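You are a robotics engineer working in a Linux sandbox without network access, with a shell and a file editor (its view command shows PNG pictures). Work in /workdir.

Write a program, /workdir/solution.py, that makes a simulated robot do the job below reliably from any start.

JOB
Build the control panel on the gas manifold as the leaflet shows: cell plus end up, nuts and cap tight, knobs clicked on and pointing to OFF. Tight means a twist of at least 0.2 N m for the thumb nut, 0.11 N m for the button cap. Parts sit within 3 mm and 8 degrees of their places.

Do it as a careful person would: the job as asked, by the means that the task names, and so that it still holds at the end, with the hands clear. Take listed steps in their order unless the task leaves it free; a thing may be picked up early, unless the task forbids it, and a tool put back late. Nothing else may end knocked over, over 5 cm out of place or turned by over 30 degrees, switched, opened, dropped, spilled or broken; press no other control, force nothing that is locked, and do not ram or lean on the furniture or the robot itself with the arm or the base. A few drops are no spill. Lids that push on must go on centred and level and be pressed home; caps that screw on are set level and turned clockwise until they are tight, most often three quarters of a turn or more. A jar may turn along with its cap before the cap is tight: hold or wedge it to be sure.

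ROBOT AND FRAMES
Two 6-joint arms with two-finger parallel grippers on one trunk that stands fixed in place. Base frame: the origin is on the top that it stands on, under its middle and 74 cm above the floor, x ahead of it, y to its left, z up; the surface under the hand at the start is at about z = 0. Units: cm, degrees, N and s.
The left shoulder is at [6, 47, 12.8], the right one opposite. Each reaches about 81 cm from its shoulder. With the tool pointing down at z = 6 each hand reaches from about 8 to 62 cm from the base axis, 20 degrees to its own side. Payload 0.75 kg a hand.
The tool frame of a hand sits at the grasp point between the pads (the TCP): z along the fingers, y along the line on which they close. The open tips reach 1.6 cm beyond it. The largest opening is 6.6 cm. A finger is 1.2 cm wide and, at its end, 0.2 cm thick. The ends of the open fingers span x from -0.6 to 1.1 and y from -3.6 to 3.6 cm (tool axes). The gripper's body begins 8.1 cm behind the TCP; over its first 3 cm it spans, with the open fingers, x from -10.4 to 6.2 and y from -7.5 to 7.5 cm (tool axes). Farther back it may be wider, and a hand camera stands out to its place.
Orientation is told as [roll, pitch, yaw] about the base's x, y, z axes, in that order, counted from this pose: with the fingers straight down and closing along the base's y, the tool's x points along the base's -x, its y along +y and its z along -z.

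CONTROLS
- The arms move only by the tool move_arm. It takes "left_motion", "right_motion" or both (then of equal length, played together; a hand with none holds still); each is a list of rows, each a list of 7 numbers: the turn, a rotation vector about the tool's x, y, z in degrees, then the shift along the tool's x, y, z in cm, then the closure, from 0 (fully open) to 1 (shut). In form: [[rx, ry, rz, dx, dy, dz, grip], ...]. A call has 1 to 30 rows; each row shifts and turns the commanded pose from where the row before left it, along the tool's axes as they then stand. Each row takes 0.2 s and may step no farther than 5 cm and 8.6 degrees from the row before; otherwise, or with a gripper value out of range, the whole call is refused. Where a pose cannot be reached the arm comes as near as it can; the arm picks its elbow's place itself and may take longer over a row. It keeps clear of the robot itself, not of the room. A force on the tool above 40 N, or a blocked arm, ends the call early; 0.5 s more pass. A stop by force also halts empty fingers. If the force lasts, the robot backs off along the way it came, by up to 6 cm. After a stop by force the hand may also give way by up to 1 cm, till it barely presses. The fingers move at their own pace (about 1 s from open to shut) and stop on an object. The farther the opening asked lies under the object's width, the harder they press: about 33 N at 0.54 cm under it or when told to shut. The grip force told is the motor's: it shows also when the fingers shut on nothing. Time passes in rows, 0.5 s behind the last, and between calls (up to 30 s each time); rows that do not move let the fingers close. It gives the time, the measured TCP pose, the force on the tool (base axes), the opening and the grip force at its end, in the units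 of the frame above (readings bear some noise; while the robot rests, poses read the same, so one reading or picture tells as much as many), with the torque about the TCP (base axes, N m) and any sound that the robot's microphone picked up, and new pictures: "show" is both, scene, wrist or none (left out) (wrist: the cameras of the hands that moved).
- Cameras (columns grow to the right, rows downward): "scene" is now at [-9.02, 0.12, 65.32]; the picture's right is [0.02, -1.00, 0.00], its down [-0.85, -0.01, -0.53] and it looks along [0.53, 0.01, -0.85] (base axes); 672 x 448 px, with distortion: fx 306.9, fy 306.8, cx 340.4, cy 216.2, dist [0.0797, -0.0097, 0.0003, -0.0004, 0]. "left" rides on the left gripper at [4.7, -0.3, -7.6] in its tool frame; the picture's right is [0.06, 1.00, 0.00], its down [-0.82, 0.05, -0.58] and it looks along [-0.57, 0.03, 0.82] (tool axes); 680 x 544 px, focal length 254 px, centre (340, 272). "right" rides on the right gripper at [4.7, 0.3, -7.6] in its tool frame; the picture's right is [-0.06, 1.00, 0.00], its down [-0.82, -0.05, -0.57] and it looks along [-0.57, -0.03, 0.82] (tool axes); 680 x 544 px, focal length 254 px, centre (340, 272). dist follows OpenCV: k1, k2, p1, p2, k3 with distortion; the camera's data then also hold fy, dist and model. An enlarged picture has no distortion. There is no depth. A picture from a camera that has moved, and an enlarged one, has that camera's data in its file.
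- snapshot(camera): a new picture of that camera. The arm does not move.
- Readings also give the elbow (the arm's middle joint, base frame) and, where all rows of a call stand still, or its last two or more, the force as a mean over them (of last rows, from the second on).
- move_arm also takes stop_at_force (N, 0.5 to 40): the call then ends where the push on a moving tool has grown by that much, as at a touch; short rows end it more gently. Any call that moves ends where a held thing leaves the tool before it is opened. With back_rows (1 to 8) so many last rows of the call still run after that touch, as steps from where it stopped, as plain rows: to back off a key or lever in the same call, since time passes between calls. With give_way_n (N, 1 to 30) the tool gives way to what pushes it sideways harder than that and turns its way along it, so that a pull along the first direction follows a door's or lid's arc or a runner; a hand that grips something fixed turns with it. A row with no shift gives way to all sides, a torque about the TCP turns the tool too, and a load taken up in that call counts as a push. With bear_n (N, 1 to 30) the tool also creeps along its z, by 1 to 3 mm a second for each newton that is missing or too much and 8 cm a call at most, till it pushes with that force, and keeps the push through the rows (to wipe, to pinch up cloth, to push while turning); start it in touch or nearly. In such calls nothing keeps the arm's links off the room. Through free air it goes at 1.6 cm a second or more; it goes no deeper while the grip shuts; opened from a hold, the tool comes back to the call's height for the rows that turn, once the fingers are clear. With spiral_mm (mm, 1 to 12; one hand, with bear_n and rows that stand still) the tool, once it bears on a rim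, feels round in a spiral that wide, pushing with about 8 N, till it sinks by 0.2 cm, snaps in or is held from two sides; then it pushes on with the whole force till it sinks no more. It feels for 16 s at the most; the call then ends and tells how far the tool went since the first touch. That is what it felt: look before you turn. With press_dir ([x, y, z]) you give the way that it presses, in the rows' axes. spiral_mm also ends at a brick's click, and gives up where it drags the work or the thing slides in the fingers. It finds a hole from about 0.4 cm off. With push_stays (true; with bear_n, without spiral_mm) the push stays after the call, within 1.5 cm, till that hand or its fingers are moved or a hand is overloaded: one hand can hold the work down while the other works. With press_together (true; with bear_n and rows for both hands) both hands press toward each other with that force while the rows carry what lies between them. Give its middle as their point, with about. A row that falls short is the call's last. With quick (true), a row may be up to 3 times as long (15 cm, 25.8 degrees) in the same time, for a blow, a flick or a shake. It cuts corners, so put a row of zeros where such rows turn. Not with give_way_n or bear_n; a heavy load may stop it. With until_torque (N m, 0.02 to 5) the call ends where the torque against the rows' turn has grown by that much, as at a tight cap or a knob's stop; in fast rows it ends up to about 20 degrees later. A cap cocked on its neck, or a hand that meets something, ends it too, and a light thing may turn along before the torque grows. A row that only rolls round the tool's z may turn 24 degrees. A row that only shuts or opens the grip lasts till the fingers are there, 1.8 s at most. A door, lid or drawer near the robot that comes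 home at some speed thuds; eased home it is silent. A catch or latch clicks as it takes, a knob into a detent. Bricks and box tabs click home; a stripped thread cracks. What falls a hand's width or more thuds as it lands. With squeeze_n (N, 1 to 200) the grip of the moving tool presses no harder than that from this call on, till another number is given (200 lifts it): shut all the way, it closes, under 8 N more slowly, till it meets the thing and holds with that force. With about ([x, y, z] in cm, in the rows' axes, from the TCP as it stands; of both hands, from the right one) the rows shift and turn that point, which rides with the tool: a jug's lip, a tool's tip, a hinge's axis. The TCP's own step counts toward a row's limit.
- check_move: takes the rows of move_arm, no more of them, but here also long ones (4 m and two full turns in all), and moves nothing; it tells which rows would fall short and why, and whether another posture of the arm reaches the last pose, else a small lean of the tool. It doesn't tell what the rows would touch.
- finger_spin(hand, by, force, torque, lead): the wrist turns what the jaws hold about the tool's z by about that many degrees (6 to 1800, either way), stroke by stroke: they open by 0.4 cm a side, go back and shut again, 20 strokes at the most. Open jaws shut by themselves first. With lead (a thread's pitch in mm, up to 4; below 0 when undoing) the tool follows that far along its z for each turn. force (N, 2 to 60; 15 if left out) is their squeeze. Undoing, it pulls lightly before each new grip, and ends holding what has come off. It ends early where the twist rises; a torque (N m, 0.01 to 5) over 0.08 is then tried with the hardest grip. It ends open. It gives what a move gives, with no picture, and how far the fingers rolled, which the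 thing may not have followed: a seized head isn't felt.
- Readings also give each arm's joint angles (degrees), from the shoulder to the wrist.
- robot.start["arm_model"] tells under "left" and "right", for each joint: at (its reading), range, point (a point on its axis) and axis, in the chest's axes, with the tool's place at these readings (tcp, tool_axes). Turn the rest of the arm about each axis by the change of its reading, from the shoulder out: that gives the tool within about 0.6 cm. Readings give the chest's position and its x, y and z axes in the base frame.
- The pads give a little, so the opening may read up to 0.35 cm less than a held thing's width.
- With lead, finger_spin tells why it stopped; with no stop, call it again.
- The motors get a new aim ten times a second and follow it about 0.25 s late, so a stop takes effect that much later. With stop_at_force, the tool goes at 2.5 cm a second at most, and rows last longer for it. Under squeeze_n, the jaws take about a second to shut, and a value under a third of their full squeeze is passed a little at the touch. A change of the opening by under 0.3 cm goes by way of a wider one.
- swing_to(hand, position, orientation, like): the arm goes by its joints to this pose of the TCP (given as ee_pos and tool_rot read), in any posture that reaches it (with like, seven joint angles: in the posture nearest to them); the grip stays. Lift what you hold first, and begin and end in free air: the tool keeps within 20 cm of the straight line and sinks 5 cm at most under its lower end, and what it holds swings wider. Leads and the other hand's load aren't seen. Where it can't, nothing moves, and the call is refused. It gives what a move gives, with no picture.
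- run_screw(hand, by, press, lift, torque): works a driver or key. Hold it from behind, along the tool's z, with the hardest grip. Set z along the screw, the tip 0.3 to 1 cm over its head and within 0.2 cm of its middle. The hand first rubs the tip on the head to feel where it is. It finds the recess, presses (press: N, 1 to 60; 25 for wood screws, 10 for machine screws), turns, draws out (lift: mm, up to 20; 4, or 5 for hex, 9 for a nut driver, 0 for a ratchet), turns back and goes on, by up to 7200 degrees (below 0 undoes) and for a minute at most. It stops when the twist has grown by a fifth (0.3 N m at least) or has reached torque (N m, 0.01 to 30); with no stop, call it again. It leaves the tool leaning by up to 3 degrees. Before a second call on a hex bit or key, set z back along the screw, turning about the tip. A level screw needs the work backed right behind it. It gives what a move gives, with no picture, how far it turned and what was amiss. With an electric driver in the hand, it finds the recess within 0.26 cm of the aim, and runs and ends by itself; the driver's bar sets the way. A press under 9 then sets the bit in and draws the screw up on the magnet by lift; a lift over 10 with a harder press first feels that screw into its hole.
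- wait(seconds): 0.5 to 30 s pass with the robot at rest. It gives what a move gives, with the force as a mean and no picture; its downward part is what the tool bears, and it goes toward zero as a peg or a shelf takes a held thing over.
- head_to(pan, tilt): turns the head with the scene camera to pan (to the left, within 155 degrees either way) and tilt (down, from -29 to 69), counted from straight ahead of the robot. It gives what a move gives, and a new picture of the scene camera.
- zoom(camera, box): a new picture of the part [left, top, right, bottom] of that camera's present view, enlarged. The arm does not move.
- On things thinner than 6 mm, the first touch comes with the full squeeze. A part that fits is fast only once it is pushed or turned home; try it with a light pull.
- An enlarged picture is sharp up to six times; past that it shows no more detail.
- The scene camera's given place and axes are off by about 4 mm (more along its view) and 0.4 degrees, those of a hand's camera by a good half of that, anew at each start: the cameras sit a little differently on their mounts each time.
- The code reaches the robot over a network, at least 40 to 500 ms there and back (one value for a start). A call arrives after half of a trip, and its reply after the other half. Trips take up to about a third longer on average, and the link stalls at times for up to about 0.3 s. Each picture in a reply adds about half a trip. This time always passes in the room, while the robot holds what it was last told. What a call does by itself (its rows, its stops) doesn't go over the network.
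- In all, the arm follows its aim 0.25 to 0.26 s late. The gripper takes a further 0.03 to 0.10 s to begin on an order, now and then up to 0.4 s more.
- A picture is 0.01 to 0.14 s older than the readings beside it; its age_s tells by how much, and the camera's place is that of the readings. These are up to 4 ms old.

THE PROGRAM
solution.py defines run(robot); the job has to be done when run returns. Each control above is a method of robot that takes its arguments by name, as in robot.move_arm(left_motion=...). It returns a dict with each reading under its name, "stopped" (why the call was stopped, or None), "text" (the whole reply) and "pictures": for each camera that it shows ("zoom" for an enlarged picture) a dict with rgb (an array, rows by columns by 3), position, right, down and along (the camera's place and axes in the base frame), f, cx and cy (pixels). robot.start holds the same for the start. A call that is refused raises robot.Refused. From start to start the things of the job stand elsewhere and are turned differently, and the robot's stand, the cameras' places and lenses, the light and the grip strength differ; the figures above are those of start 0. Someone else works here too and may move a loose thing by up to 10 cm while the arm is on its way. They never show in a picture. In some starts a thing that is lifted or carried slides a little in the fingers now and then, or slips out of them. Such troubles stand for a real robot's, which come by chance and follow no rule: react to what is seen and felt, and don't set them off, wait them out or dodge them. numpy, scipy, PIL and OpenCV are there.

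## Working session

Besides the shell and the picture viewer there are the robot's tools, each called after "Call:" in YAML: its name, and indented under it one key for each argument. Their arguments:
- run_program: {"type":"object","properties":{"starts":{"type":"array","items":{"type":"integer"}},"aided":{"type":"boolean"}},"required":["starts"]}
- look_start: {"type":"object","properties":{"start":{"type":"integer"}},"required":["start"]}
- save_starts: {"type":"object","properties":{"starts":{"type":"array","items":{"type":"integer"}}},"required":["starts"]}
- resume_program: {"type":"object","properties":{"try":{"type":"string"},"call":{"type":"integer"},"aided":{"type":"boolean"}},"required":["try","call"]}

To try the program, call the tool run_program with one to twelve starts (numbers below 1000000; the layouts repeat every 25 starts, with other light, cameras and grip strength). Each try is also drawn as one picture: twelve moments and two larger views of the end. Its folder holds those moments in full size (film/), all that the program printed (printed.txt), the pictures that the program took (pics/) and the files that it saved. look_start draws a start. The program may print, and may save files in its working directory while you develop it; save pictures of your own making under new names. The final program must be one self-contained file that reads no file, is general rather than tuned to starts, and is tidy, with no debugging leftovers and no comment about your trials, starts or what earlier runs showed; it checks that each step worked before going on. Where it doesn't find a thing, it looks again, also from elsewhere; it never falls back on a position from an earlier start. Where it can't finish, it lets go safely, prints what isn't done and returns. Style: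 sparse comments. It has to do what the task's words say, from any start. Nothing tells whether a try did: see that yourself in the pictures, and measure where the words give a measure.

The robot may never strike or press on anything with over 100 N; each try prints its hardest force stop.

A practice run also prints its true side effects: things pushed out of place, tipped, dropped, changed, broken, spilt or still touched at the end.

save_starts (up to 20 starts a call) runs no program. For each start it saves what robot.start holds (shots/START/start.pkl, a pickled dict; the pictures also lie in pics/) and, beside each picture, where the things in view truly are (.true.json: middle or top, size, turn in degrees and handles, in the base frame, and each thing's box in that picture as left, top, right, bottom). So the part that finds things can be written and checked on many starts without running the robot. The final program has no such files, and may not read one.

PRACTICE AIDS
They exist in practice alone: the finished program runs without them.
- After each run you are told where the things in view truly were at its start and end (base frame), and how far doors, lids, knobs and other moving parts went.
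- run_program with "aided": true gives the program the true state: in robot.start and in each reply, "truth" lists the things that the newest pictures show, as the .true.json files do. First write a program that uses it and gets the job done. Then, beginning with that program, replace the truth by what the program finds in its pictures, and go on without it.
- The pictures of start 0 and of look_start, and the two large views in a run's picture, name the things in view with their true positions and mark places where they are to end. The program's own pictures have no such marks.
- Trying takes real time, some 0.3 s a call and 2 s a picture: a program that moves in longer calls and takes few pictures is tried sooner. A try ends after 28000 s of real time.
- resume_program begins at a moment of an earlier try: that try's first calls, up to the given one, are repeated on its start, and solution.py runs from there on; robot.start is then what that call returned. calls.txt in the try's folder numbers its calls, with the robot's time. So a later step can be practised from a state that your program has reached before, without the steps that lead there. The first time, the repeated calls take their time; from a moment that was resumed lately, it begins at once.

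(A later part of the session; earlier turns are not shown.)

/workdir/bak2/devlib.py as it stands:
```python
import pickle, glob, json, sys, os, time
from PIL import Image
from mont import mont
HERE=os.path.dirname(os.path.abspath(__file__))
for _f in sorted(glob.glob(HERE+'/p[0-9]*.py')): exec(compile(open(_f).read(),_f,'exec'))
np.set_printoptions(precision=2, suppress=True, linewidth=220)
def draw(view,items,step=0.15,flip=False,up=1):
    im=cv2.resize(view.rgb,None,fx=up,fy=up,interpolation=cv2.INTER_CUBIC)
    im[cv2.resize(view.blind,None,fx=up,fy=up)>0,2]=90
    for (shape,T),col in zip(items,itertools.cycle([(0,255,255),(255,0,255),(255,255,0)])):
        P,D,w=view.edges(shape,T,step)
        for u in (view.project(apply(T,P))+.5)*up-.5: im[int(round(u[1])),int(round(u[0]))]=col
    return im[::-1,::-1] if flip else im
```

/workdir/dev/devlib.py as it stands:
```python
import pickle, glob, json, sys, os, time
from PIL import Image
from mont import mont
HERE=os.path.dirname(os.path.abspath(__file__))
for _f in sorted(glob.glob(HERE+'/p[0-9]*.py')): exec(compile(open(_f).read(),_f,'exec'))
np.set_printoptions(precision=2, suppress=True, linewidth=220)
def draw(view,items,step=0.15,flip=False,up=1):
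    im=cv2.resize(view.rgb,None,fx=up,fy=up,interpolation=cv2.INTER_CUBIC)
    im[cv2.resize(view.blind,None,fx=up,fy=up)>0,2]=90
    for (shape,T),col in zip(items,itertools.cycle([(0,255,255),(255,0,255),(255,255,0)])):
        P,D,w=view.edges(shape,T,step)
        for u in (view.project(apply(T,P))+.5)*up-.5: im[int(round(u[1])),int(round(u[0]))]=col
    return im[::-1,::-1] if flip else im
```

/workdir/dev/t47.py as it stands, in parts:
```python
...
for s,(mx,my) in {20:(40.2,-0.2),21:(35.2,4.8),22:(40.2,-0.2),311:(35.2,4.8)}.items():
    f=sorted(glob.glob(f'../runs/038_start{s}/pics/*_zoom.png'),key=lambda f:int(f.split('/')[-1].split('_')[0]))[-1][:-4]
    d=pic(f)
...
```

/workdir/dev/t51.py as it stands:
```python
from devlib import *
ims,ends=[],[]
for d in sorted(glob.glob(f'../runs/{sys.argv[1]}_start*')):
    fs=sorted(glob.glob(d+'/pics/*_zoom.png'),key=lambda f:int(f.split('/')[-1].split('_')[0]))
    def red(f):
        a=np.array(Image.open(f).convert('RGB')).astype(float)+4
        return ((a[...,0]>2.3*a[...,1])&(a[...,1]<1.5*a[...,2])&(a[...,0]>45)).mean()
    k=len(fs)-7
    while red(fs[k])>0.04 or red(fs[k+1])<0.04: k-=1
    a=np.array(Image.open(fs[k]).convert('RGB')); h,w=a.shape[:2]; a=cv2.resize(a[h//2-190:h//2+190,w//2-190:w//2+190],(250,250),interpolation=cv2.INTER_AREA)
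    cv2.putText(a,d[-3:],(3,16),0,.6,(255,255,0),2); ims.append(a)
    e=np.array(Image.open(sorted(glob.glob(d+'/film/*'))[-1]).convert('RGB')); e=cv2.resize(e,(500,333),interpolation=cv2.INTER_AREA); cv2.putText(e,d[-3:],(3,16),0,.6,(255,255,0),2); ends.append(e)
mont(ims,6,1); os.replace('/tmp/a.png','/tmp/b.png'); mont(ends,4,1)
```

View /tmp/b.png

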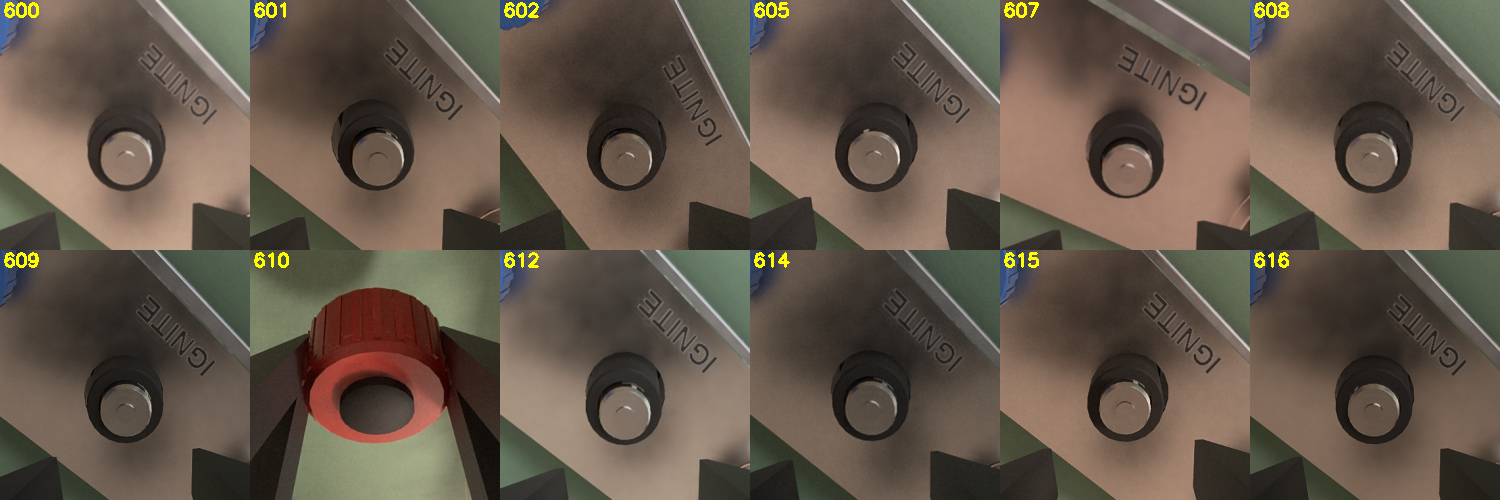

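View /tmp/a.png

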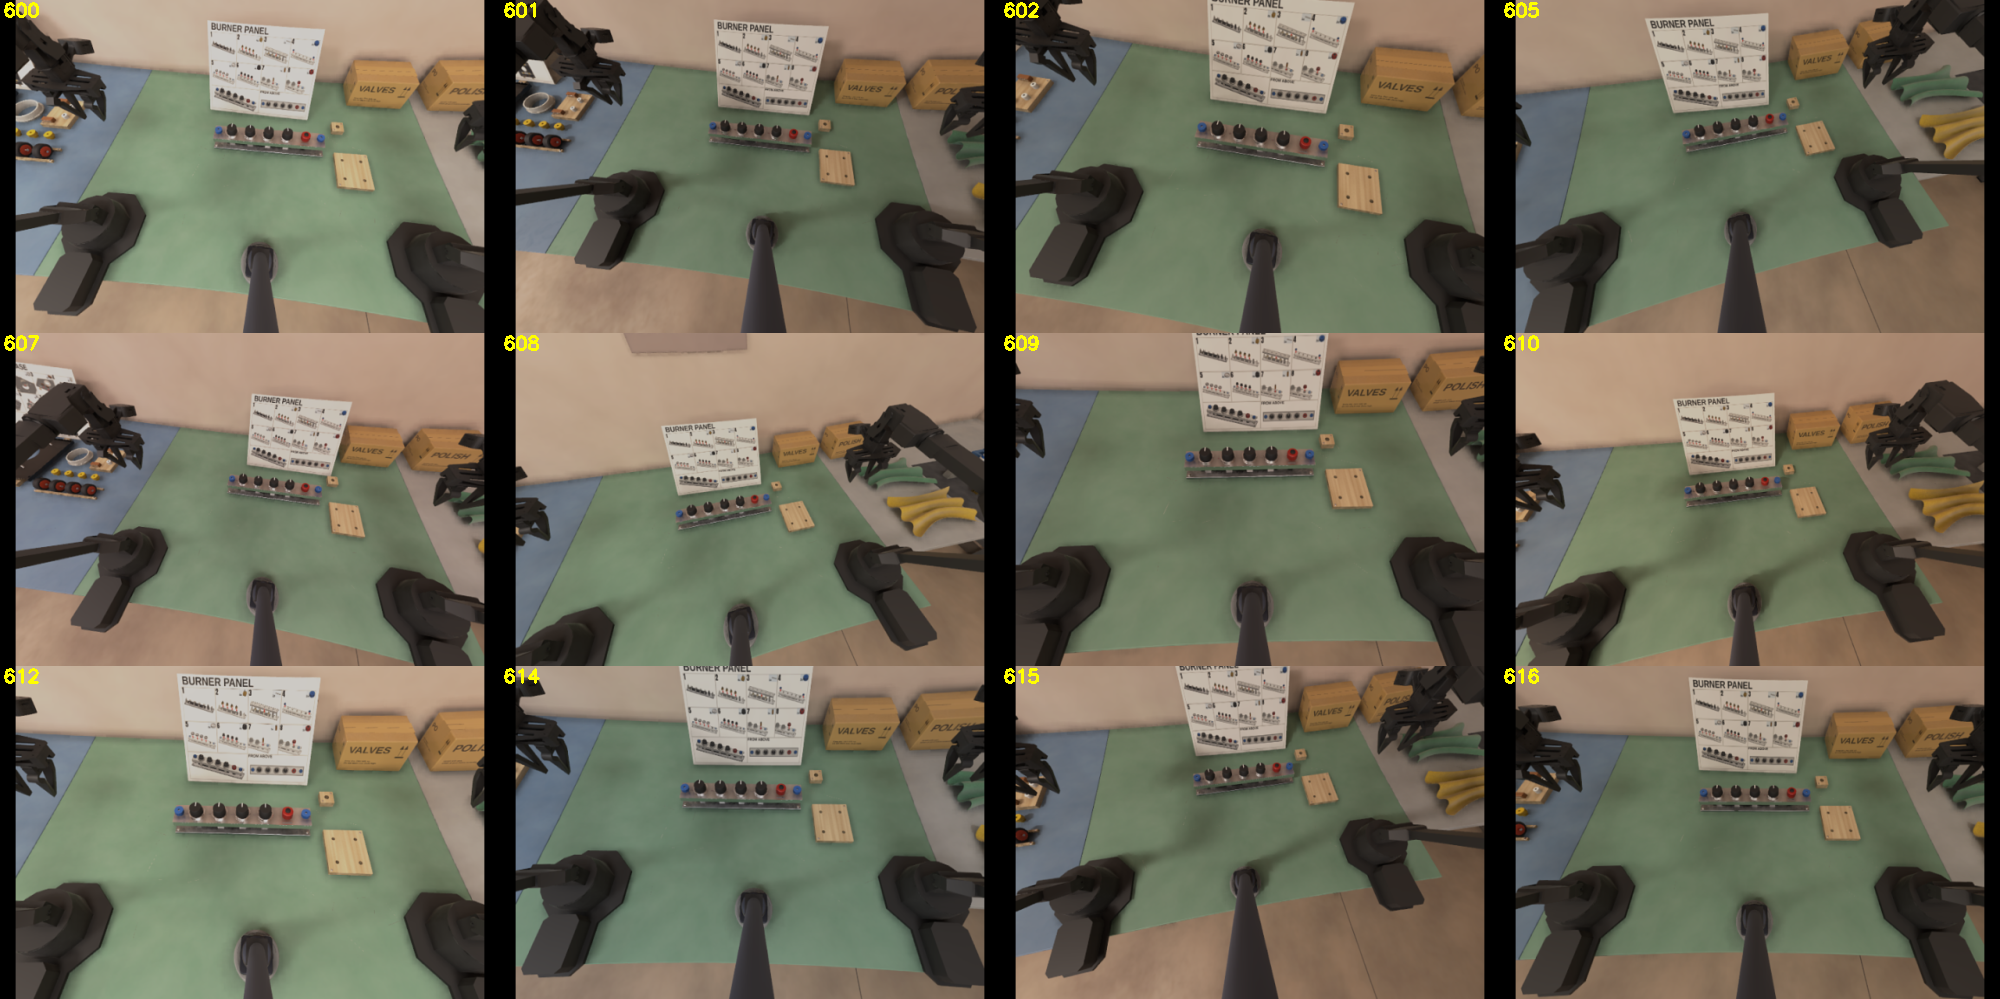

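Call:
run_program:
  starts: [603,604,606,611,613,617,618,619,620,621,622,623]

```text
start 603: the program ran to its end; ended at 1567 s after 948 calls; force stops 0; side effects: none; picture: runs/043_start603/film.png
truly, at the start (base frame, cm): panel fascia middle [16.7, -7.2, 0.9], turned -89.0 degrees; gas valve middle [7.1, -26.0, 2.6], turned 1.0 degrees; dial ring middle [40.0, 39.4, 0.6], turned 93.0 degrees; gas valve middle [49.6, -44.8, 2.6], turned -11.0 degrees; dial ring middle [26.4, 34.1, 0.6], turned 13.0 degrees; gas valve middle [34.1, -11.8, 2.6], turned 156.0 degrees; dial ring middle [45.5, 17.6, 0.6], turned -80.0 degrees; gas valve middle [29.7, -47.8, 2.6], turned 113.0 degrees; dial ring middle [12.5, 27.4, 0.6], turned 58.0 degrees; igniter cell middle [38.4, -9.0, 2.5], turned -6.0 degrees; valve knob middle [11.9, 19.8, 1.3], turned -45.0 degrees; valve knob middle [17.1, 37.4, 1.3], turned 161.0 degrees; valve knob middle [39.3, 31.0, 1.3], turned -169.0 degrees; valve knob middle [54.3, 26.5, 1.3], turned -3.0 degrees; thumb nut middle [38.6, -4.0, 0.9], turned 12.0 degrees; thumb nut middle [39.6, -16.0, 0.9], turned -115.0 degrees
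truly, at the end (base frame, cm): panel fascia middle [30.3, -5.2, 4.5], turned -90.0 degrees; dial ring middle [30.3, -5.1, 6.0], turned 29.0 degrees; dial ring middle [30.2, 8.5, 6.0], turned -21.0 degrees; gas valve middle [30.9, 1.7, 4.7], turned -90.0 degrees; dial ring middle [30.2, -11.9, 6.0], turned -52.0 degrees; dial ring middle [30.2, 1.7, 6.0], turned 61.0 degrees; igniter cell middle [30.2, -18.5, 4.7], turned 0.0 degrees; valve knob middle [30.2, 1.7, 7.3], turned -89.0 degrees; valve knob middle [30.3, 8.5, 7.3], turned -90.0 degrees; valve knob middle [30.2, -5.1, 7.3], turned -89.0 degrees; valve knob middle [30.2, -11.9, 7.3], turned -88.0 degrees; thumb nut middle [30.2, -23.9, 6.3], turned 103.0 degrees; thumb nut middle [30.2, 13.5, 6.3], turned 32.0 degrees; button cap middle [30.2, -18.5, 7.0], turned 96.0 degrees; valves carton middle [60.2, -49.2, 6.0], turned -91.0 degrees
The panel is built.

start 604: the program ran to its end; ended at 1565 s after 1116 calls; force stops 0; side effects: none; picture: runs/043_start604/film.png
truly, at the start (base frame, cm): panel fascia middle [18.3, 2.9, 0.9], turned -73.0 degrees; gas valve middle [45.7, -37.0, 2.6], turned 91.0 degrees; dial ring middle [11.0, 29.0, 0.6], turned 61.0 degrees; gas valve middle [18.6, -31.8, 2.6], turned -140.0 degrees; dial ring middle [22.7, 44.6, 0.6], turned 9.0 degrees; gas valve middle [51.8, -35.8, 2.6], turned -1.0 degrees; dial ring middle [44.1, 25.8, 0.6], turned -89.0 degrees; gas valve middle [30.2, -41.8, 2.6], turned 170.0 degrees; dial ring middle [41.2, 47.3, 0.6], turned 171.0 degrees; igniter cell middle [55.6, -43.2, 2.5], turned 88.0 degrees; valve knob middle [47.1, 17.9, 1.3], turned -38.0 degrees; valve knob middle [31.4, 25.7, 1.3], turned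 -72.0 degrees; valve knob middle [53.2, 43.0, 1.3], turned 115.0 degrees; valve knob middle [48.5, 11.1, 1.3], turned -2.0 degrees; thumb nut middle [48.8, -15.2, 0.9], turned 153.0 degrees; thumb nut middle [48.8, -4.1, 0.9], turned 177.0 degrees
truly, at the end (base frame, cm): panel fascia middle [40.2, -0.1, 4.5], turned -90.0 degrees; dial ring middle [40.2, 13.6, 6.0], turned 91.0 degrees; dial ring middle [40.2, 6.9, 6.0], turned -52.0 degrees; dial ring middle [40.2, -6.8, 6.0], turned -30.0 degrees; dial ring middle [40.3, 0.0, 6.0], turned 110.0 degrees; valve knob middle [40.1, 6.8, 7.3], turned -87.0 degrees; valve knob middle [40.3, 0.0, 7.3], turned -90.0 degrees; valve knob middle [40.2, -6.8, 7.3], turned -89.0 degrees; valve knob middle [40.2, 13.5, 7.3], turned -89.0 degrees; thumb nut middle [40.2, 18.5, 6.3], turned -68.0 degrees; thumb nut middle [40.2, -18.9, 6.3], turned -133.0 degrees; button cap middle [40.2, -13.5, 7.0], turned 109.0 degrees
Setback: the fascia does not go in.
The panel is built.

start 606: the program ran to its end; ended at 1756 s after 951 calls; force stops 0; side effects: none; picture: runs/043_start606/film.png
truly, at the start (base frame, cm): panel fascia middle [25.8, 2.8, 0.9], turned -89.0 degrees; gas valve middle [6.4, -28.9, 2.6], turned 117.0 degrees; dial ring middle [13.1, 31.5, 0.6], turned 99.0 degrees; gas valve middle [43.6, -5.4, 2.6], turned 66.0 degrees; dial ring middle [42.5, 27.2, 0.6], turned -116.0 degrees; gas valve middle [35.9, -39.3, 2.6], turned -117.0 degrees; dial ring middle [44.5, 10.3, 0.6], turned 114.0 degrees; gas valve middle [24.5, -35.5, 1.9], turned -15.0 degrees; dial ring middle [30.8, 31.1, 0.6], turned 51.0 degrees; igniter cell middle [12.2, -6.8, 2.5], turned -146.0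 degrees; valve knob middle [45.3, 35.8, 1.3], turned -109.0 degrees; valve knob middle [47.1, 49.0, 1.3], turned 105.0 degrees; valve knob middle [14.6, 22.8, 1.3], turned 126.0 degrees; valve knob middle [54.3, 39.5, 1.3], turned -111.0 degrees; thumb nut middle [51.4, -27.1, 0.9], turned 113.0 degrees; thumb nut middle [37.7, -21.3, 0.9], turned 33.0 degrees
truly, at the end (base frame, cm): panel fascia middle [35.2, 4.8, 4.5], turned -90.0 degrees; dial ring middle [35.2, 18.6, 6.0], turned 160.0 degrees; gas valve middle [35.9, 18.5, 4.7], turned -89.0 degrees; dial ring middle [35.2, -1.9, 6.0], turned -170.0 degrees; dial ring middle [35.2, 11.7, 6.0], turned 115.0 degrees; dial ring middle [35.3, 4.9, 6.0], turned 26.0 degrees; valve knob middle [35.2, 11.7, 7.3], turned -90.0 degrees; valve knob middle [35.2, -1.9, 7.3], turned -89.0 degrees; valve knob middle [35.3, 4.9, 7.3], turned -91.0 degrees; valve knob middle [35.2, 18.5, 7.3], turned -89.0 degrees; thumb nut middle [35.2, 23.5, 6.3], turned -74.0 degrees; thumb nut middle [35.2, -13.9, 6.3], turned 132.0 degrees; button cap middle [35.2, -8.5, 7.0], turned 73.0 degrees; valves carton middle [65.2, -39.2, 6.0], turned -91.0 degrees
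The panel is built.

start 611: the program ran to its end; ended at 1321 s after 923 calls; force stops 0; side effects: none; picture: runs/043_start611/film.png
truly, at the start (base frame, cm): panel fascia middle [22.6, 5.5, 0.9], turned -86.0 degrees; gas valve middle [11.6, -2.2, 2.6], turned -135.0 degrees; dial ring middle [36.4, 30.9, 0.6], turned 168.0 degrees; gas valve middle [9.4, -10.6, 2.6], turned -15.0 degrees; dial ring middle [31.3, 38.8, 0.6], turned 25.0 degrees; gas valve middle [45.2, -36.7, 2.6], turned -151.0 degrees; dial ring middle [44.8, 36.9, 0.6], turned -154.0 degrees; gas valve middle [43.0, -11.2, 2.6], turned 106.0 degrees; dial ring middle [10.5, 32.5, 0.6], turned 59.0 degrees; igniter cell middle [7.3, -29.1, 2.5], turned -86.0 degrees; valve knob middle [18.0, 34.1, 1.3], turned 162.0 degrees; valve knob middle [57.7, 37.6, 1.3], turned 6.0 degrees; valve knob middle [43.2, 19.7, 1.3], turned 114.0 degrees; valve knob middle [25.8, 46.2, 1.3], turned -11.0 degrees; thumb nut middle [40.4, -18.0, 0.9], turned 47.0 degrees; thumb nut middle [33.0, -39.3, 0.9], turned -96.0 degrees
truly, at the end (base frame, cm): panel fascia middle [35.2, 4.8, 4.5], turned -90.0 degrees; dial ring middle [35.2, 11.8, 6.0], turned -161.0 degrees; dial ring middle [35.2, 5.0, 6.0], turned -5.0 degrees; dial ring middle [35.3, -1.9, 6.0], turned 178.0 degrees; gas valve middle [35.9, 11.7, 4.7], turned -91.0 degrees; dial ring middle [35.3, 18.5, 6.0], turned 90.0 degrees; valve knob middle [35.2, -1.9, 7.3], turned -92.0 degrees; valve knob middle [35.2, 11.8, 7.3], turned -90.0 degrees; valve knob middle [35.3, 18.6, 7.3], turned -90.0 degrees; valve knob middle [35.3, 5.0, 7.3], turned -89.0 degrees; thumb nut middle [35.2, 23.5, 6.3], turned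 -78.0 degrees; thumb nut middle [35.2, -13.9, 6.3], turned 17.0 degrees; button cap middle [35.2, -8.5, 7.0], turned -87.0 degrees; valves carton middle [65.2, -39.2, 6.0], turned -91.0 degrees
The panel is built.

start 613: the program ran to its end; ended at 1658 s after 975 calls; force stops 0; side effects: none; picture: runs/043_start613/film.png
truly, at the start (base frame, cm): panel fascia middle [27.1, -4.5, 0.9], turned -90.0 degrees; gas valve middle [55.4, -48.0, 2.6], turned -127.0 degrees; dial ring middle [15.5, 13.9, 0.6], turned -100.0 degrees; gas valve middle [44.8, -39.2, 2.6], turned -112.0 degrees; dial ring middle [26.6, 32.2, 0.6], turned 158.0 degrees; gas valve middle [34.3, -3.2, 2.6], turned 140.0 degrees; dial ring middle [48.8, 12.0, 0.6], turned 161.0 degrees; gas valve middle [20.1, -25.9, 2.6], turned 141.0 degrees; dial ring middle [53.4, 34.2, 0.6], turned 157.0 degrees; igniter cell middle [49.8, -23.7, 2.5], turned 61.0 degrees; valve knob middle [43.2, 27.1, 1.3], turned 3.0 degrees; valve knob middle [32.9, 23.7, 1.3], turned 96.0 degrees; valve knob middle [53.9, 20.2, 1.3], turned -106.0 degrees; valve knob middle [52.9, 43.2, 1.3], turned -75.0 degrees; thumb nut middle [48.5, -15.9, 0.9], turned -156.0 degrees; thumb nut middle [59.4, -33.5, 0.9], turned -158.0 degrees
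truly, at the end (base frame, cm): panel fascia middle [40.2, -5.1, 4.5], turned -90.0 degrees; dial ring middle [40.3, 8.6, 6.0], turned -102.0 degrees; dial ring middle [40.3, 1.8, 6.0], turned 153.0 degrees; gas valve middle [41.0, 8.6, 4.7], turned -91.0 degrees; dial ring middle [40.3, -5.1, 6.0], turned -110.0 degrees; dial ring middle [40.2, -11.8, 6.0], turned -175.0 degrees; valve knob middle [40.3, 8.6, 7.3], turned -88.0 degrees; valve knob middle [40.3, -11.8, 7.3], turned -91.0 degrees; valve knob middle [40.3, 1.8, 7.3], turned -90.0 degrees; valve knob middle [40.3, -5.1, 7.3], turned -88.0 degrees; thumb nut middle [40.2, 13.5, 6.3], turned -23.0 degrees; thumb nut middle [40.2, -23.9, 6.3], turned -37.0 degrees; button cap middle [40.2, -18.5, 7.0], turned 161.0 degrees
Setback: the knob is not where it was.
The panel is built.

start 617: the program ran to its end; ended at 1526 s after 1142 calls; force stops 0; side effects: none; picture: runs/043_start617/film.png
truly, at the start (base frame, cm): panel fascia middle [14.1, 4.4, 0.9], turned -101.0 degrees; gas valve middle [49.0, -46.0, 2.6], turned -111.0 degrees; dial ring middle [41.3, 38.0, 0.6], turned -142.0 degrees; gas valve middle [49.4, -33.6, 2.6], turned -121.0 degrees; dial ring middle [23.0, 30.7, 0.6], turned -112.0 degrees; gas valve middle [29.9, -41.1, 2.6], turned -174.0 degrees; dial ring middle [34.0, 4.2, 0.6], turned 9.0 degrees; gas valve middle [53.8, -9.0, 2.6], turned 177.0 degrees; dial ring middle [51.6, 7.4, 0.6], turned 101.0 degrees; igniter cell middle [31.5, -6.2, 2.5], turned 172.0 degrees; valve knob middle [32.5, 12.3, 1.3], turned -69.0 degrees; valve knob middle [25.1, 44.2, 1.3], turned 95.0 degrees; valve knob middle [26.1, 3.5, 1.3], turned 78.0 degrees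; valve knob middle [53.8, 30.1, 1.3], turned -154.0 degrees; thumb nut middle [52.2, -2.3, 0.9], turned -164.0 degrees; thumb nut middle [47.8, -11.7, 0.9], turned 14.0 degrees
truly, at the end (base frame, cm): panel fascia middle [40.2, -0.1, 4.5], turned -90.0 degrees; dial ring middle [40.2, -6.8, 6.0], turned -52.0 degrees; dial ring middle [40.3, 13.5, 6.0], turned -142.0 degrees; dial ring middle [40.3, 6.6, 6.0], turned 129.0 degrees; gas valve middle [41.0, 6.7, 4.7], turned -90.0 degrees; dial ring middle [40.2, 0.0, 6.0], turned 101.0 degrees; igniter cell middle [40.2, -13.5, 4.7], turned -178.0 degrees; valve knob middle [40.3, 13.5, 7.3], turned -90.0 degrees; valve knob middle [40.2, -6.8, 7.3], turned -94.0 degrees; valve knob middle [40.1, 0.0, 7.3], turned -92.0 degrees; valve knob middle [40.3, 6.7, 7.3], turned -90.0 degrees; thumb nut middle [40.2, 18.5, 6.3], turned -40.0 degrees; thumb nut middle [40.2, -18.9, 6.3], turned 138.0 degrees; button cap middle [40.2, -13.5, 7.0], turned 83.0 degrees
Setback: the knob does not go in.
The panel is built.

start 618: the program ran to its end; ended at 1707 s after 1059 calls; force stops 0; side effects: none; picture: runs/043_start618/film.png
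truly, at the start (base frame, cm): panel fascia middle [14.2, 0.9, 0.9], turned -81.0 degrees; gas valve middle [31.2, -10.7, 2.6], turned -113.0 degrees; dial ring middle [53.7, 41.4, 0.6], turned -8.0 degrees; gas valve middle [20.3, -42.1, 2.6], turned 33.0 degrees; dial ring middle [28.0, 47.2, 0.6], turned -117.0 degrees; gas valve middle [32.5, -22.7, 2.6], turned -62.0 degrees; dial ring middle [31.9, -1.0, 0.6], turned -7.0 degrees; gas valve middle [57.0, -27.6, 2.6], turned -136.0 degrees; dial ring middle [46.5, 30.7, 0.6], turned -91.0 degrees; igniter cell middle [23.2, -12.9, 2.5], turned 0.0 degrees; valve knob middle [39.4, 31.4, 1.3], turned 140.0 degrees; valve knob middle [48.1, 13.3, 1.3], turned -139.0 degrees; valve knob middle [30.6, 13.3, 1.3], turned 57.0 degrees; valve knob middle [40.6, 44.7, 1.3], turned -69.0 degrees; thumb nut middle [48.7, -11.6, 0.9], turned -44.0 degrees; thumb nut middle [48.6, -2.8, 0.9], turned -13.0 degrees
truly, at the end (base frame, cm): panel fascia middle [40.2, -0.3, 4.5], turned -90.0 degrees; gas valve middle [41.0, -0.1, 4.7], turned -89.0 degrees; dial ring middle [40.3, 13.4, 6.0], turned -69.0 degrees; dial ring middle [40.2, 6.7, 6.0], turned -177.0 degrees; gas valve middle [41.0, -6.9, 4.7], turned -89.0 degrees; dial ring middle [40.3, -6.9, 6.0], turned 23.0 degrees; gas valve middle [40.9, 13.5, 4.7], turned -90.0 degrees; dial ring middle [40.3, -0.1, 6.0], turned -121.0 degrees; valve knob middle [40.3, -6.9, 7.3], turned -90.0 degrees; valve knob middle [40.2, 13.5, 7.3], turned -91.0 degrees; valve knob middle [40.3, -0.1, 7.3], turned -89.0 degrees; valve knob middle [40.3, 6.7, 7.3], turned -91.0 degrees; thumb nut middle [40.2, 18.5, 6.3], turned 119.0 degrees; thumb nut middle [40.2, -18.9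, 6.3], turned 20.0 degrees; button cap middle [40.2, -13.5, 7.0], turned -66.0 degrees
Setback: the manifold does not look as it should.
Setback: the thumb nut is not where it was.
The panel is built.

start 619: the program ran to its end; ended at 1452 s after 991 calls; force stops 0; side effects: none; picture: runs/043_start619/film.png
truly, at the start (base frame, cm): panel fascia middle [13.6, -1.3, 0.9], turned 96.0 degrees; gas valve middle [41.9, -40.9, 2.6], turned -23.0 degrees; dial ring middle [47.8, 9.8, 0.6], turned 50.0 degrees; gas valve middle [30.8, -17.9, 2.6], turned 22.0 degrees; dial ring middle [14.7, 35.5, 0.6], turned -12.0 degrees; gas valve middle [26.0, -1.4, 2.6], turned -21.0 degrees; dial ring middle [23.4, 19.3, 0.6], turned 29.0 degrees; gas valve middle [47.9, -22.0, 2.6], turned -78.0 degrees; dial ring middle [32.0, 20.5, 0.6], turned 172.0 degrees; igniter cell middle [44.6, -28.5, 2.5], turned 130.0 degrees; valve knob middle [26.9, 10.6, 1.3], turned -40.0 degrees; valve knob middle [35.6, 36.7, 1.3], turned 163.0 degrees; valve knob middle [46.9, 41.3, 1.3], turned 149.0 degrees; valve knob middle [49.4, 24.4, 1.3], turned -7.0 degrees; thumb nut middle [46.5, 2.9, 0.9], turned -11.0 degrees; thumb nut middle [53.5, -34.0, 0.9], turned 113.0 degrees
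truly, at the end (base frame, cm): panel fascia middle [40.2, -0.1, 4.5], turned -90.0 degrees; dial ring middle [40.2, -6.8, 6.0], turned 80.0 degrees; gas valve middle [41.0, 13.5, 4.7], turned -91.0 degrees; dial ring middle [40.2, 13.6, 6.0], turned -42.0 degrees; gas valve middle [41.0, 6.7, 4.7], turned -90.0 degrees; dial ring middle [40.3, 6.7, 6.0], turned 28.0 degrees; gas valve middle [40.9, -6.8, 4.7], turned -91.0 degrees; dial ring middle [40.3, -0.2, 6.0], turned 142.0 degrees; valve knob middle [40.3, 13.5, 7.3], turned -90.0 degrees; valve knob middle [40.3, -0.1, 7.3], turned -90.0 degrees; valve knob middle [40.2, -6.8, 7.3], turned -90.0 degrees; valve knob middle [40.3, 6.7, 7.3], turned -90.0 degrees; thumb nut middle [40.2, 18.5, 6.3], turned 23.0 degrees; thumb nut middle [40.2, -18.9, 6.3], turned -130.0 degrees; button cap middle [40.2, -13.5, 7.0], turned -81.0 degrees
Setback: stopped in row 9 (right hand): the held thing left the tool; the commanded pose is now the measured one.
Setback: the valve is not where it was.
Setback: stopped in row 10 (left hand): the held thing left the tool; the commanded pose is now the measured one.
The panel is built.

start 620: the program ran to its end; ended at 1489 s after 1026 calls; force stops 0; side effects: none; picture: runs/043_start620/film.png
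truly, at the start (base frame, cm): panel fascia middle [32.8, -0.3, 0.9], turned -89.0 degrees; gas valve middle [25.9, -5.4, 2.6], turned 89.0 degrees; dial ring middle [37.4, 32.3, 0.6], turned -44.0 degrees; gas valve middle [10.9, -28.2, 2.6], turned -10.0 degrees; dial ring middle [24.8, 23.0, 0.6], turned 28.0 degrees; gas valve middle [52.8, -24.3, 2.6], turned 101.0 degrees; dial ring middle [15.7, 6.2, 0.6], turned -8.0 degrees; gas valve middle [17.3, -27.2, 2.6], turned 138.0 degrees; dial ring middle [24.6, 11.9, 0.6], turned 165.0 degrees; igniter cell middle [12.5, -18.5, 2.5], turned 98.0 degrees; valve knob middle [62.3, 34.2, 1.3], turned 99.0 degrees; valve knob middle [23.8, 32.4, 1.3], turned -89.0 degrees; valve knob middle [43.3, 39.8, 1.3], turned -150.0 degrees; valve knob middle [48.0, 32.7, 1.3], turned -140.0 degrees; thumb nut middle [44.0, -44.3, 0.9], turned -79.0 degrees; thumb nut middle [24.1, -15.7, 0.9], turned 120.0 degrees
truly, at the end (base frame, cm): panel fascia middle [40.2, -0.2, 4.5], turned -90.0 degrees; gas valve middle [41.0, -0.1, 4.7], turned -90.0 degrees; dial ring middle [40.2, 13.6, 6.0], turned -74.0 degrees; dial ring middle [40.2, -0.1, 6.0], turned 28.0 degrees; dial ring middle [40.2, -6.8, 6.0], turned -26.0 degrees; gas valve middle [40.9, -6.8, 4.7], turned -91.0 degrees; dial ring middle [40.2, 6.8, 6.0], turned 165.0 degrees; valve knob middle [40.2, -6.8, 7.3], turned -92.0 degrees; valve knob middle [40.2, 13.6, 7.3], turned -90.0 degrees; valve knob middle [40.3, -0.1, 7.3], turned -89.0 degrees; valve knob middle [40.3, 6.7, 7.3], turned -90.0 degrees; thumb nut middle [40.2, -18.9, 6.3], turned 68.0 degrees; thumb nut middle [40.2, 18.5, 6.3], turned -115.0 degrees; button cap middle [40.2, -13.5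, 7.0], turned 153.0 degrees
Setback: stopped in row 7 (right hand): the held thing left the tool; the commanded pose is now the measured one.
Setback: stopped in row 4 (left hand): the held thing left the tool; the commanded pose is now the measured one.
The panel is built.

start 621: the program ran to its end; ended at 1448 s after 956 calls; force stops 0; side effects: none; picture: runs/043_start621/film.png
truly, at the start (base frame, cm): panel fascia middle [22.3, 2.8, 0.9], turned -92.0 degrees; gas valve middle [14.5, -1.4, 2.6], turned -61.0 degrees; dial ring middle [43.1, 27.5, 0.6], turned 31.0 degrees; gas valve middle [37.8, -21.4, 2.6], turned 1.0 degrees; dial ring middle [19.8, 50.5, 0.6], turned 30.0 degrees; gas valve middle [8.1, -2.8, 2.6], turned 164.0 degrees; dial ring middle [17.5, 29.2, 0.6], turned -150.0 degrees; gas valve middle [45.0, 1.8, 2.6], turned 153.0 degrees; dial ring middle [45.2, 18.2, 0.6], turned 85.0 degrees; igniter cell middle [50.4, -28.5, 2.5], turned 98.0 degrees; valve knob middle [37.5, 35.1, 1.3], turned 119.0 degrees; valve knob middle [31.7, 42.8, 1.3], turned 56.0 degrees; valve knob middle [29.6, 6.2, 1.3], turned -96.0 degrees; valve knob middle [43.2, 8.5, 1.3], turned 52.0 degrees; thumb nut middle [57.1, -21.5, 0.9], turned -176.0 degrees; thumb nut middle [32.2, -41.9, 0.9], turned 9.0 degrees
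truly, at the end (base frame, cm): panel fascia middle [35.2, 4.9, 4.5], turned -90.0 degrees; gas valve middle [36.0, 11.7, 4.7], turned -90.0 degrees; dial ring middle [35.2, -1.8, 6.0], turned 0.0 degrees; gas valve middle [36.0, -1.9, 4.7], turned -90.0 degrees; dial ring middle [35.2, 18.5, 6.0], turned -29.0 degrees; gas valve middle [35.9, 18.6, 4.7], turned -90.0 degrees; dial ring middle [35.3, 4.9, 6.0], turned -150.0 degrees; gas valve middle [36.0, 4.9, 4.7], turned -90.0 degrees; dial ring middle [35.2, 11.8, 6.0], turned 85.0 degrees; igniter cell middle [35.2, -8.4, 4.7], turned 135.0 degrees; valve knob middle [35.3, 11.7, 7.3], turned -88.0 degrees; valve knob middle [35.3, 4.9, 7.3], turned -90.0 degrees; valve knob middle [35.2, 18.6, 7.3], turned -90.0 degrees; valve knob middle [35.3, -1.9, 7.3], turned -90.0 degrees; thumb nut middle [35.2, 23.5, 6.3], turned -64.0 degrees; thumb nut middle [35.2, -13.9, 6.3], turned 124.0 degrees
The panel is built.

start 622: the program ran to its end; ended at 2176 s after 1367 calls; force stops 0; side effects: none; picture: runs/043_start622/film.png
truly, at the start (base frame, cm): panel fascia middle [20.6, 5.6, 0.9], turned -93.0 degrees; gas valve middle [49.4, -5.4, 2.6], turned -29.0 degrees; dial ring middle [37.2, 47.9, 0.6], turned 150.0 degrees; gas valve middle [33.1, -20.3, 2.6], turned -1.0 degrees; dial ring middle [10.2, 30.9, 0.6], turned -39.0 degrees; gas valve middle [32.4, -48.3, 2.6], turned -120.0 degrees; dial ring middle [59.9, 41.9, 0.6], turned 76.0 degrees; gas valve middle [20.9, -33.8, 1.2], turned -175.0 degrees; dial ring middle [50.8, 5.9, 0.6], turned 5.0 degrees; igniter cell middle [50.1, -0.6, 2.5], turned 164.0 degrees; valve knob middle [56.8, 29.4, 1.3], turned 51.0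 degrees; valve knob middle [47.2, 23.9, 1.3], turned -119.0 degrees; valve knob middle [44.0, 31.6, 1.3], turned 96.0 degrees; valve knob middle [30.6, 16.2, 1.3], turned -87.0 degrees; thumb nut middle [49.9, -15.5, 0.9], turned 89.0 degrees; thumb nut middle [13.8, -34.9, 0.9], turned 31.0 degrees
truly, at the end (base frame, cm): panel fascia middle [40.3, -0.3, 4.5], turned -90.0 degrees; dial ring middle [40.2, 6.7, 6.0], turned 91.0 degrees; gas valve middle [41.0, 6.7, 4.7], turned -89.0 degrees; dial ring middle [40.2, 13.4, 6.0], turned -2.0 degrees; dial ring middle [40.3, -0.1, 6.0], turned 15.0 degrees; dial ring middle [40.3, -7.0, 6.0], turned 7.0 degrees; valve knob middle [40.2, -0.1, 7.3], turned -88.0 degrees; valve knob middle [40.3, 6.7, 7.3], turned -89.0 degrees; valve knob middle [40.3, -6.9, 7.3], turned -90.0 degrees; valve knob middle [40.2, 13.5, 7.3], turned -89.0 degrees; thumb nut middle [40.2, -18.9, 6.3], turned 179.0 degrees; thumb nut middle [40.2, 18.5, 6.3], turned 175.0 degrees; button cap middle [40.2, -13.5, 7.0], turned -141.0 degrees
Setback: the thumb nut is not where it was.
Setback: the knob has turned in the hand.
Setback while putting down: the knob cannot be set level as it is held.
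Setback: the knob has turned in the hand.
Setback while putting down: the knob cannot be set level as it is held.
Setback: the cell is not where it was.
Setback: the cell is not where it was.
The panel is built.

start 623: the program ran to its end; ended at 1452 s after 978 calls; force stops 0; side effects: none; picture: runs/043_start623/film.png
truly, at the start (base frame, cm): panel fascia middle [16.7, -6.0, 0.9], turned -85.0 degrees; gas valve middle [43.3, -33.2, 1.2], turned -72.0 degrees; dial ring middle [27.2, 3.8, 0.6], turned 55.0 degrees; gas valve middle [51.0, -16.0, 2.6], turned 98.0 degrees; dial ring middle [13.1, 19.4, 0.6], turned 18.0 degrees; gas valve middle [28.0, -41.1, 2.6], turned 131.0 degrees; dial ring middle [33.4, 47.6, 0.6], turned -158.0 degrees; gas valve middle [30.0, -47.8, 2.6], turned -130.0 degrees; dial ring middle [40.6, 36.4, 0.6], turned 154.0 degrees; igniter cell middle [46.8, -10.2, 2.5], turned -166.0 degrees; valve knob middle [47.7, 16.4, 1.3], turned -34.0 degrees; valve knob middle [55.9, 38.0, 1.3], turned 104.0 degrees; valve knob middle [28.1, 16.1, 1.3], turned -58.0 degrees; valve knob middle [46.3, 43.8, 1.3], turned -56.0 degrees; thumb nut middle [20.6, -40.0, 0.9], turned 23.0 degrees; thumb nut middle [53.7, -35.3, 0.9], turned 169.0 degrees
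truly, at the end (base frame, cm): panel fascia middle [40.3, -0.1, 4.5], turned -90.0 degrees; gas valve middle [40.9, 6.8, 4.7], turned -90.0 degrees; dial ring middle [40.3, -6.8, 6.0], turned 26.0 degrees; dial ring middle [40.2, 6.8, 6.0], turned 49.0 degrees; dial ring middle [40.3, 13.6, 6.0], turned 141.0 degrees; dial ring middle [40.2, 0.1, 6.0], turned 124.0 degrees; valve knob middle [40.3, 0.0, 7.3], turned -89.0 degrees; valve knob middle [40.2, -6.8, 7.3], turned -89.0 degrees; valve knob middle [40.2, 6.8, 7.3], turned -88.0 degrees; valve knob middle [40.3, 13.6, 7.3], turned -90.0 degrees; thumb nut middle [40.2, -18.9, 6.3], turned 152.0 degrees; thumb nut middle [40.2, 18.5, 6.3], turned 20.0 degrees; button cap middle [40.2, -13.5, 7.0], turned 171.0 degrees
Setback: the thumb nut is not where it was.
The panel is built.
```

```bash
cd /workdir/dev && sed -i 's/(a\[...,0\]>45)).mean()/(a[...,0]>25)).mean()/; s/while red(fs\[k\])>0.04 or red(fs\[k+1\])<0.04/while red(fs[k])>0.01 or red(fs[k+1])<0.01/; s/glob.glob(f.\.\.\/runs\/{sys.argv\[1\]}_start\*.))/glob.glob(f"..\/runs\/{sys.argv[1]}_start*")+["..\/runs\/042_start610"])/' t51.py && sed -e "s/for s,(mx,my) in {.*}.items()/for s,(mx,my) in {621:(35.2,4.9),611:(35.2,4.8),622:(40.3,-0.3)}.items()/; s/038_start{s}/043_start{s}/; /^print({k/d" t47.py > t52.py && python3 t52.py && cp /tmp/a.png /tmp/c.png && python3 t51.py 043; cmp ../solution.py ../runs/043_start622/solution.py && cmp ../solution.py solution_042.txt && echo same
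```

```text
621 0.78 0.92 [-0.04 -0.14  0.05]
611 0.83 0.92 [-0.08 -0.09  0.07]
622 0.65 0.42 [-0.1  -0.03  0.2 ]
same
```

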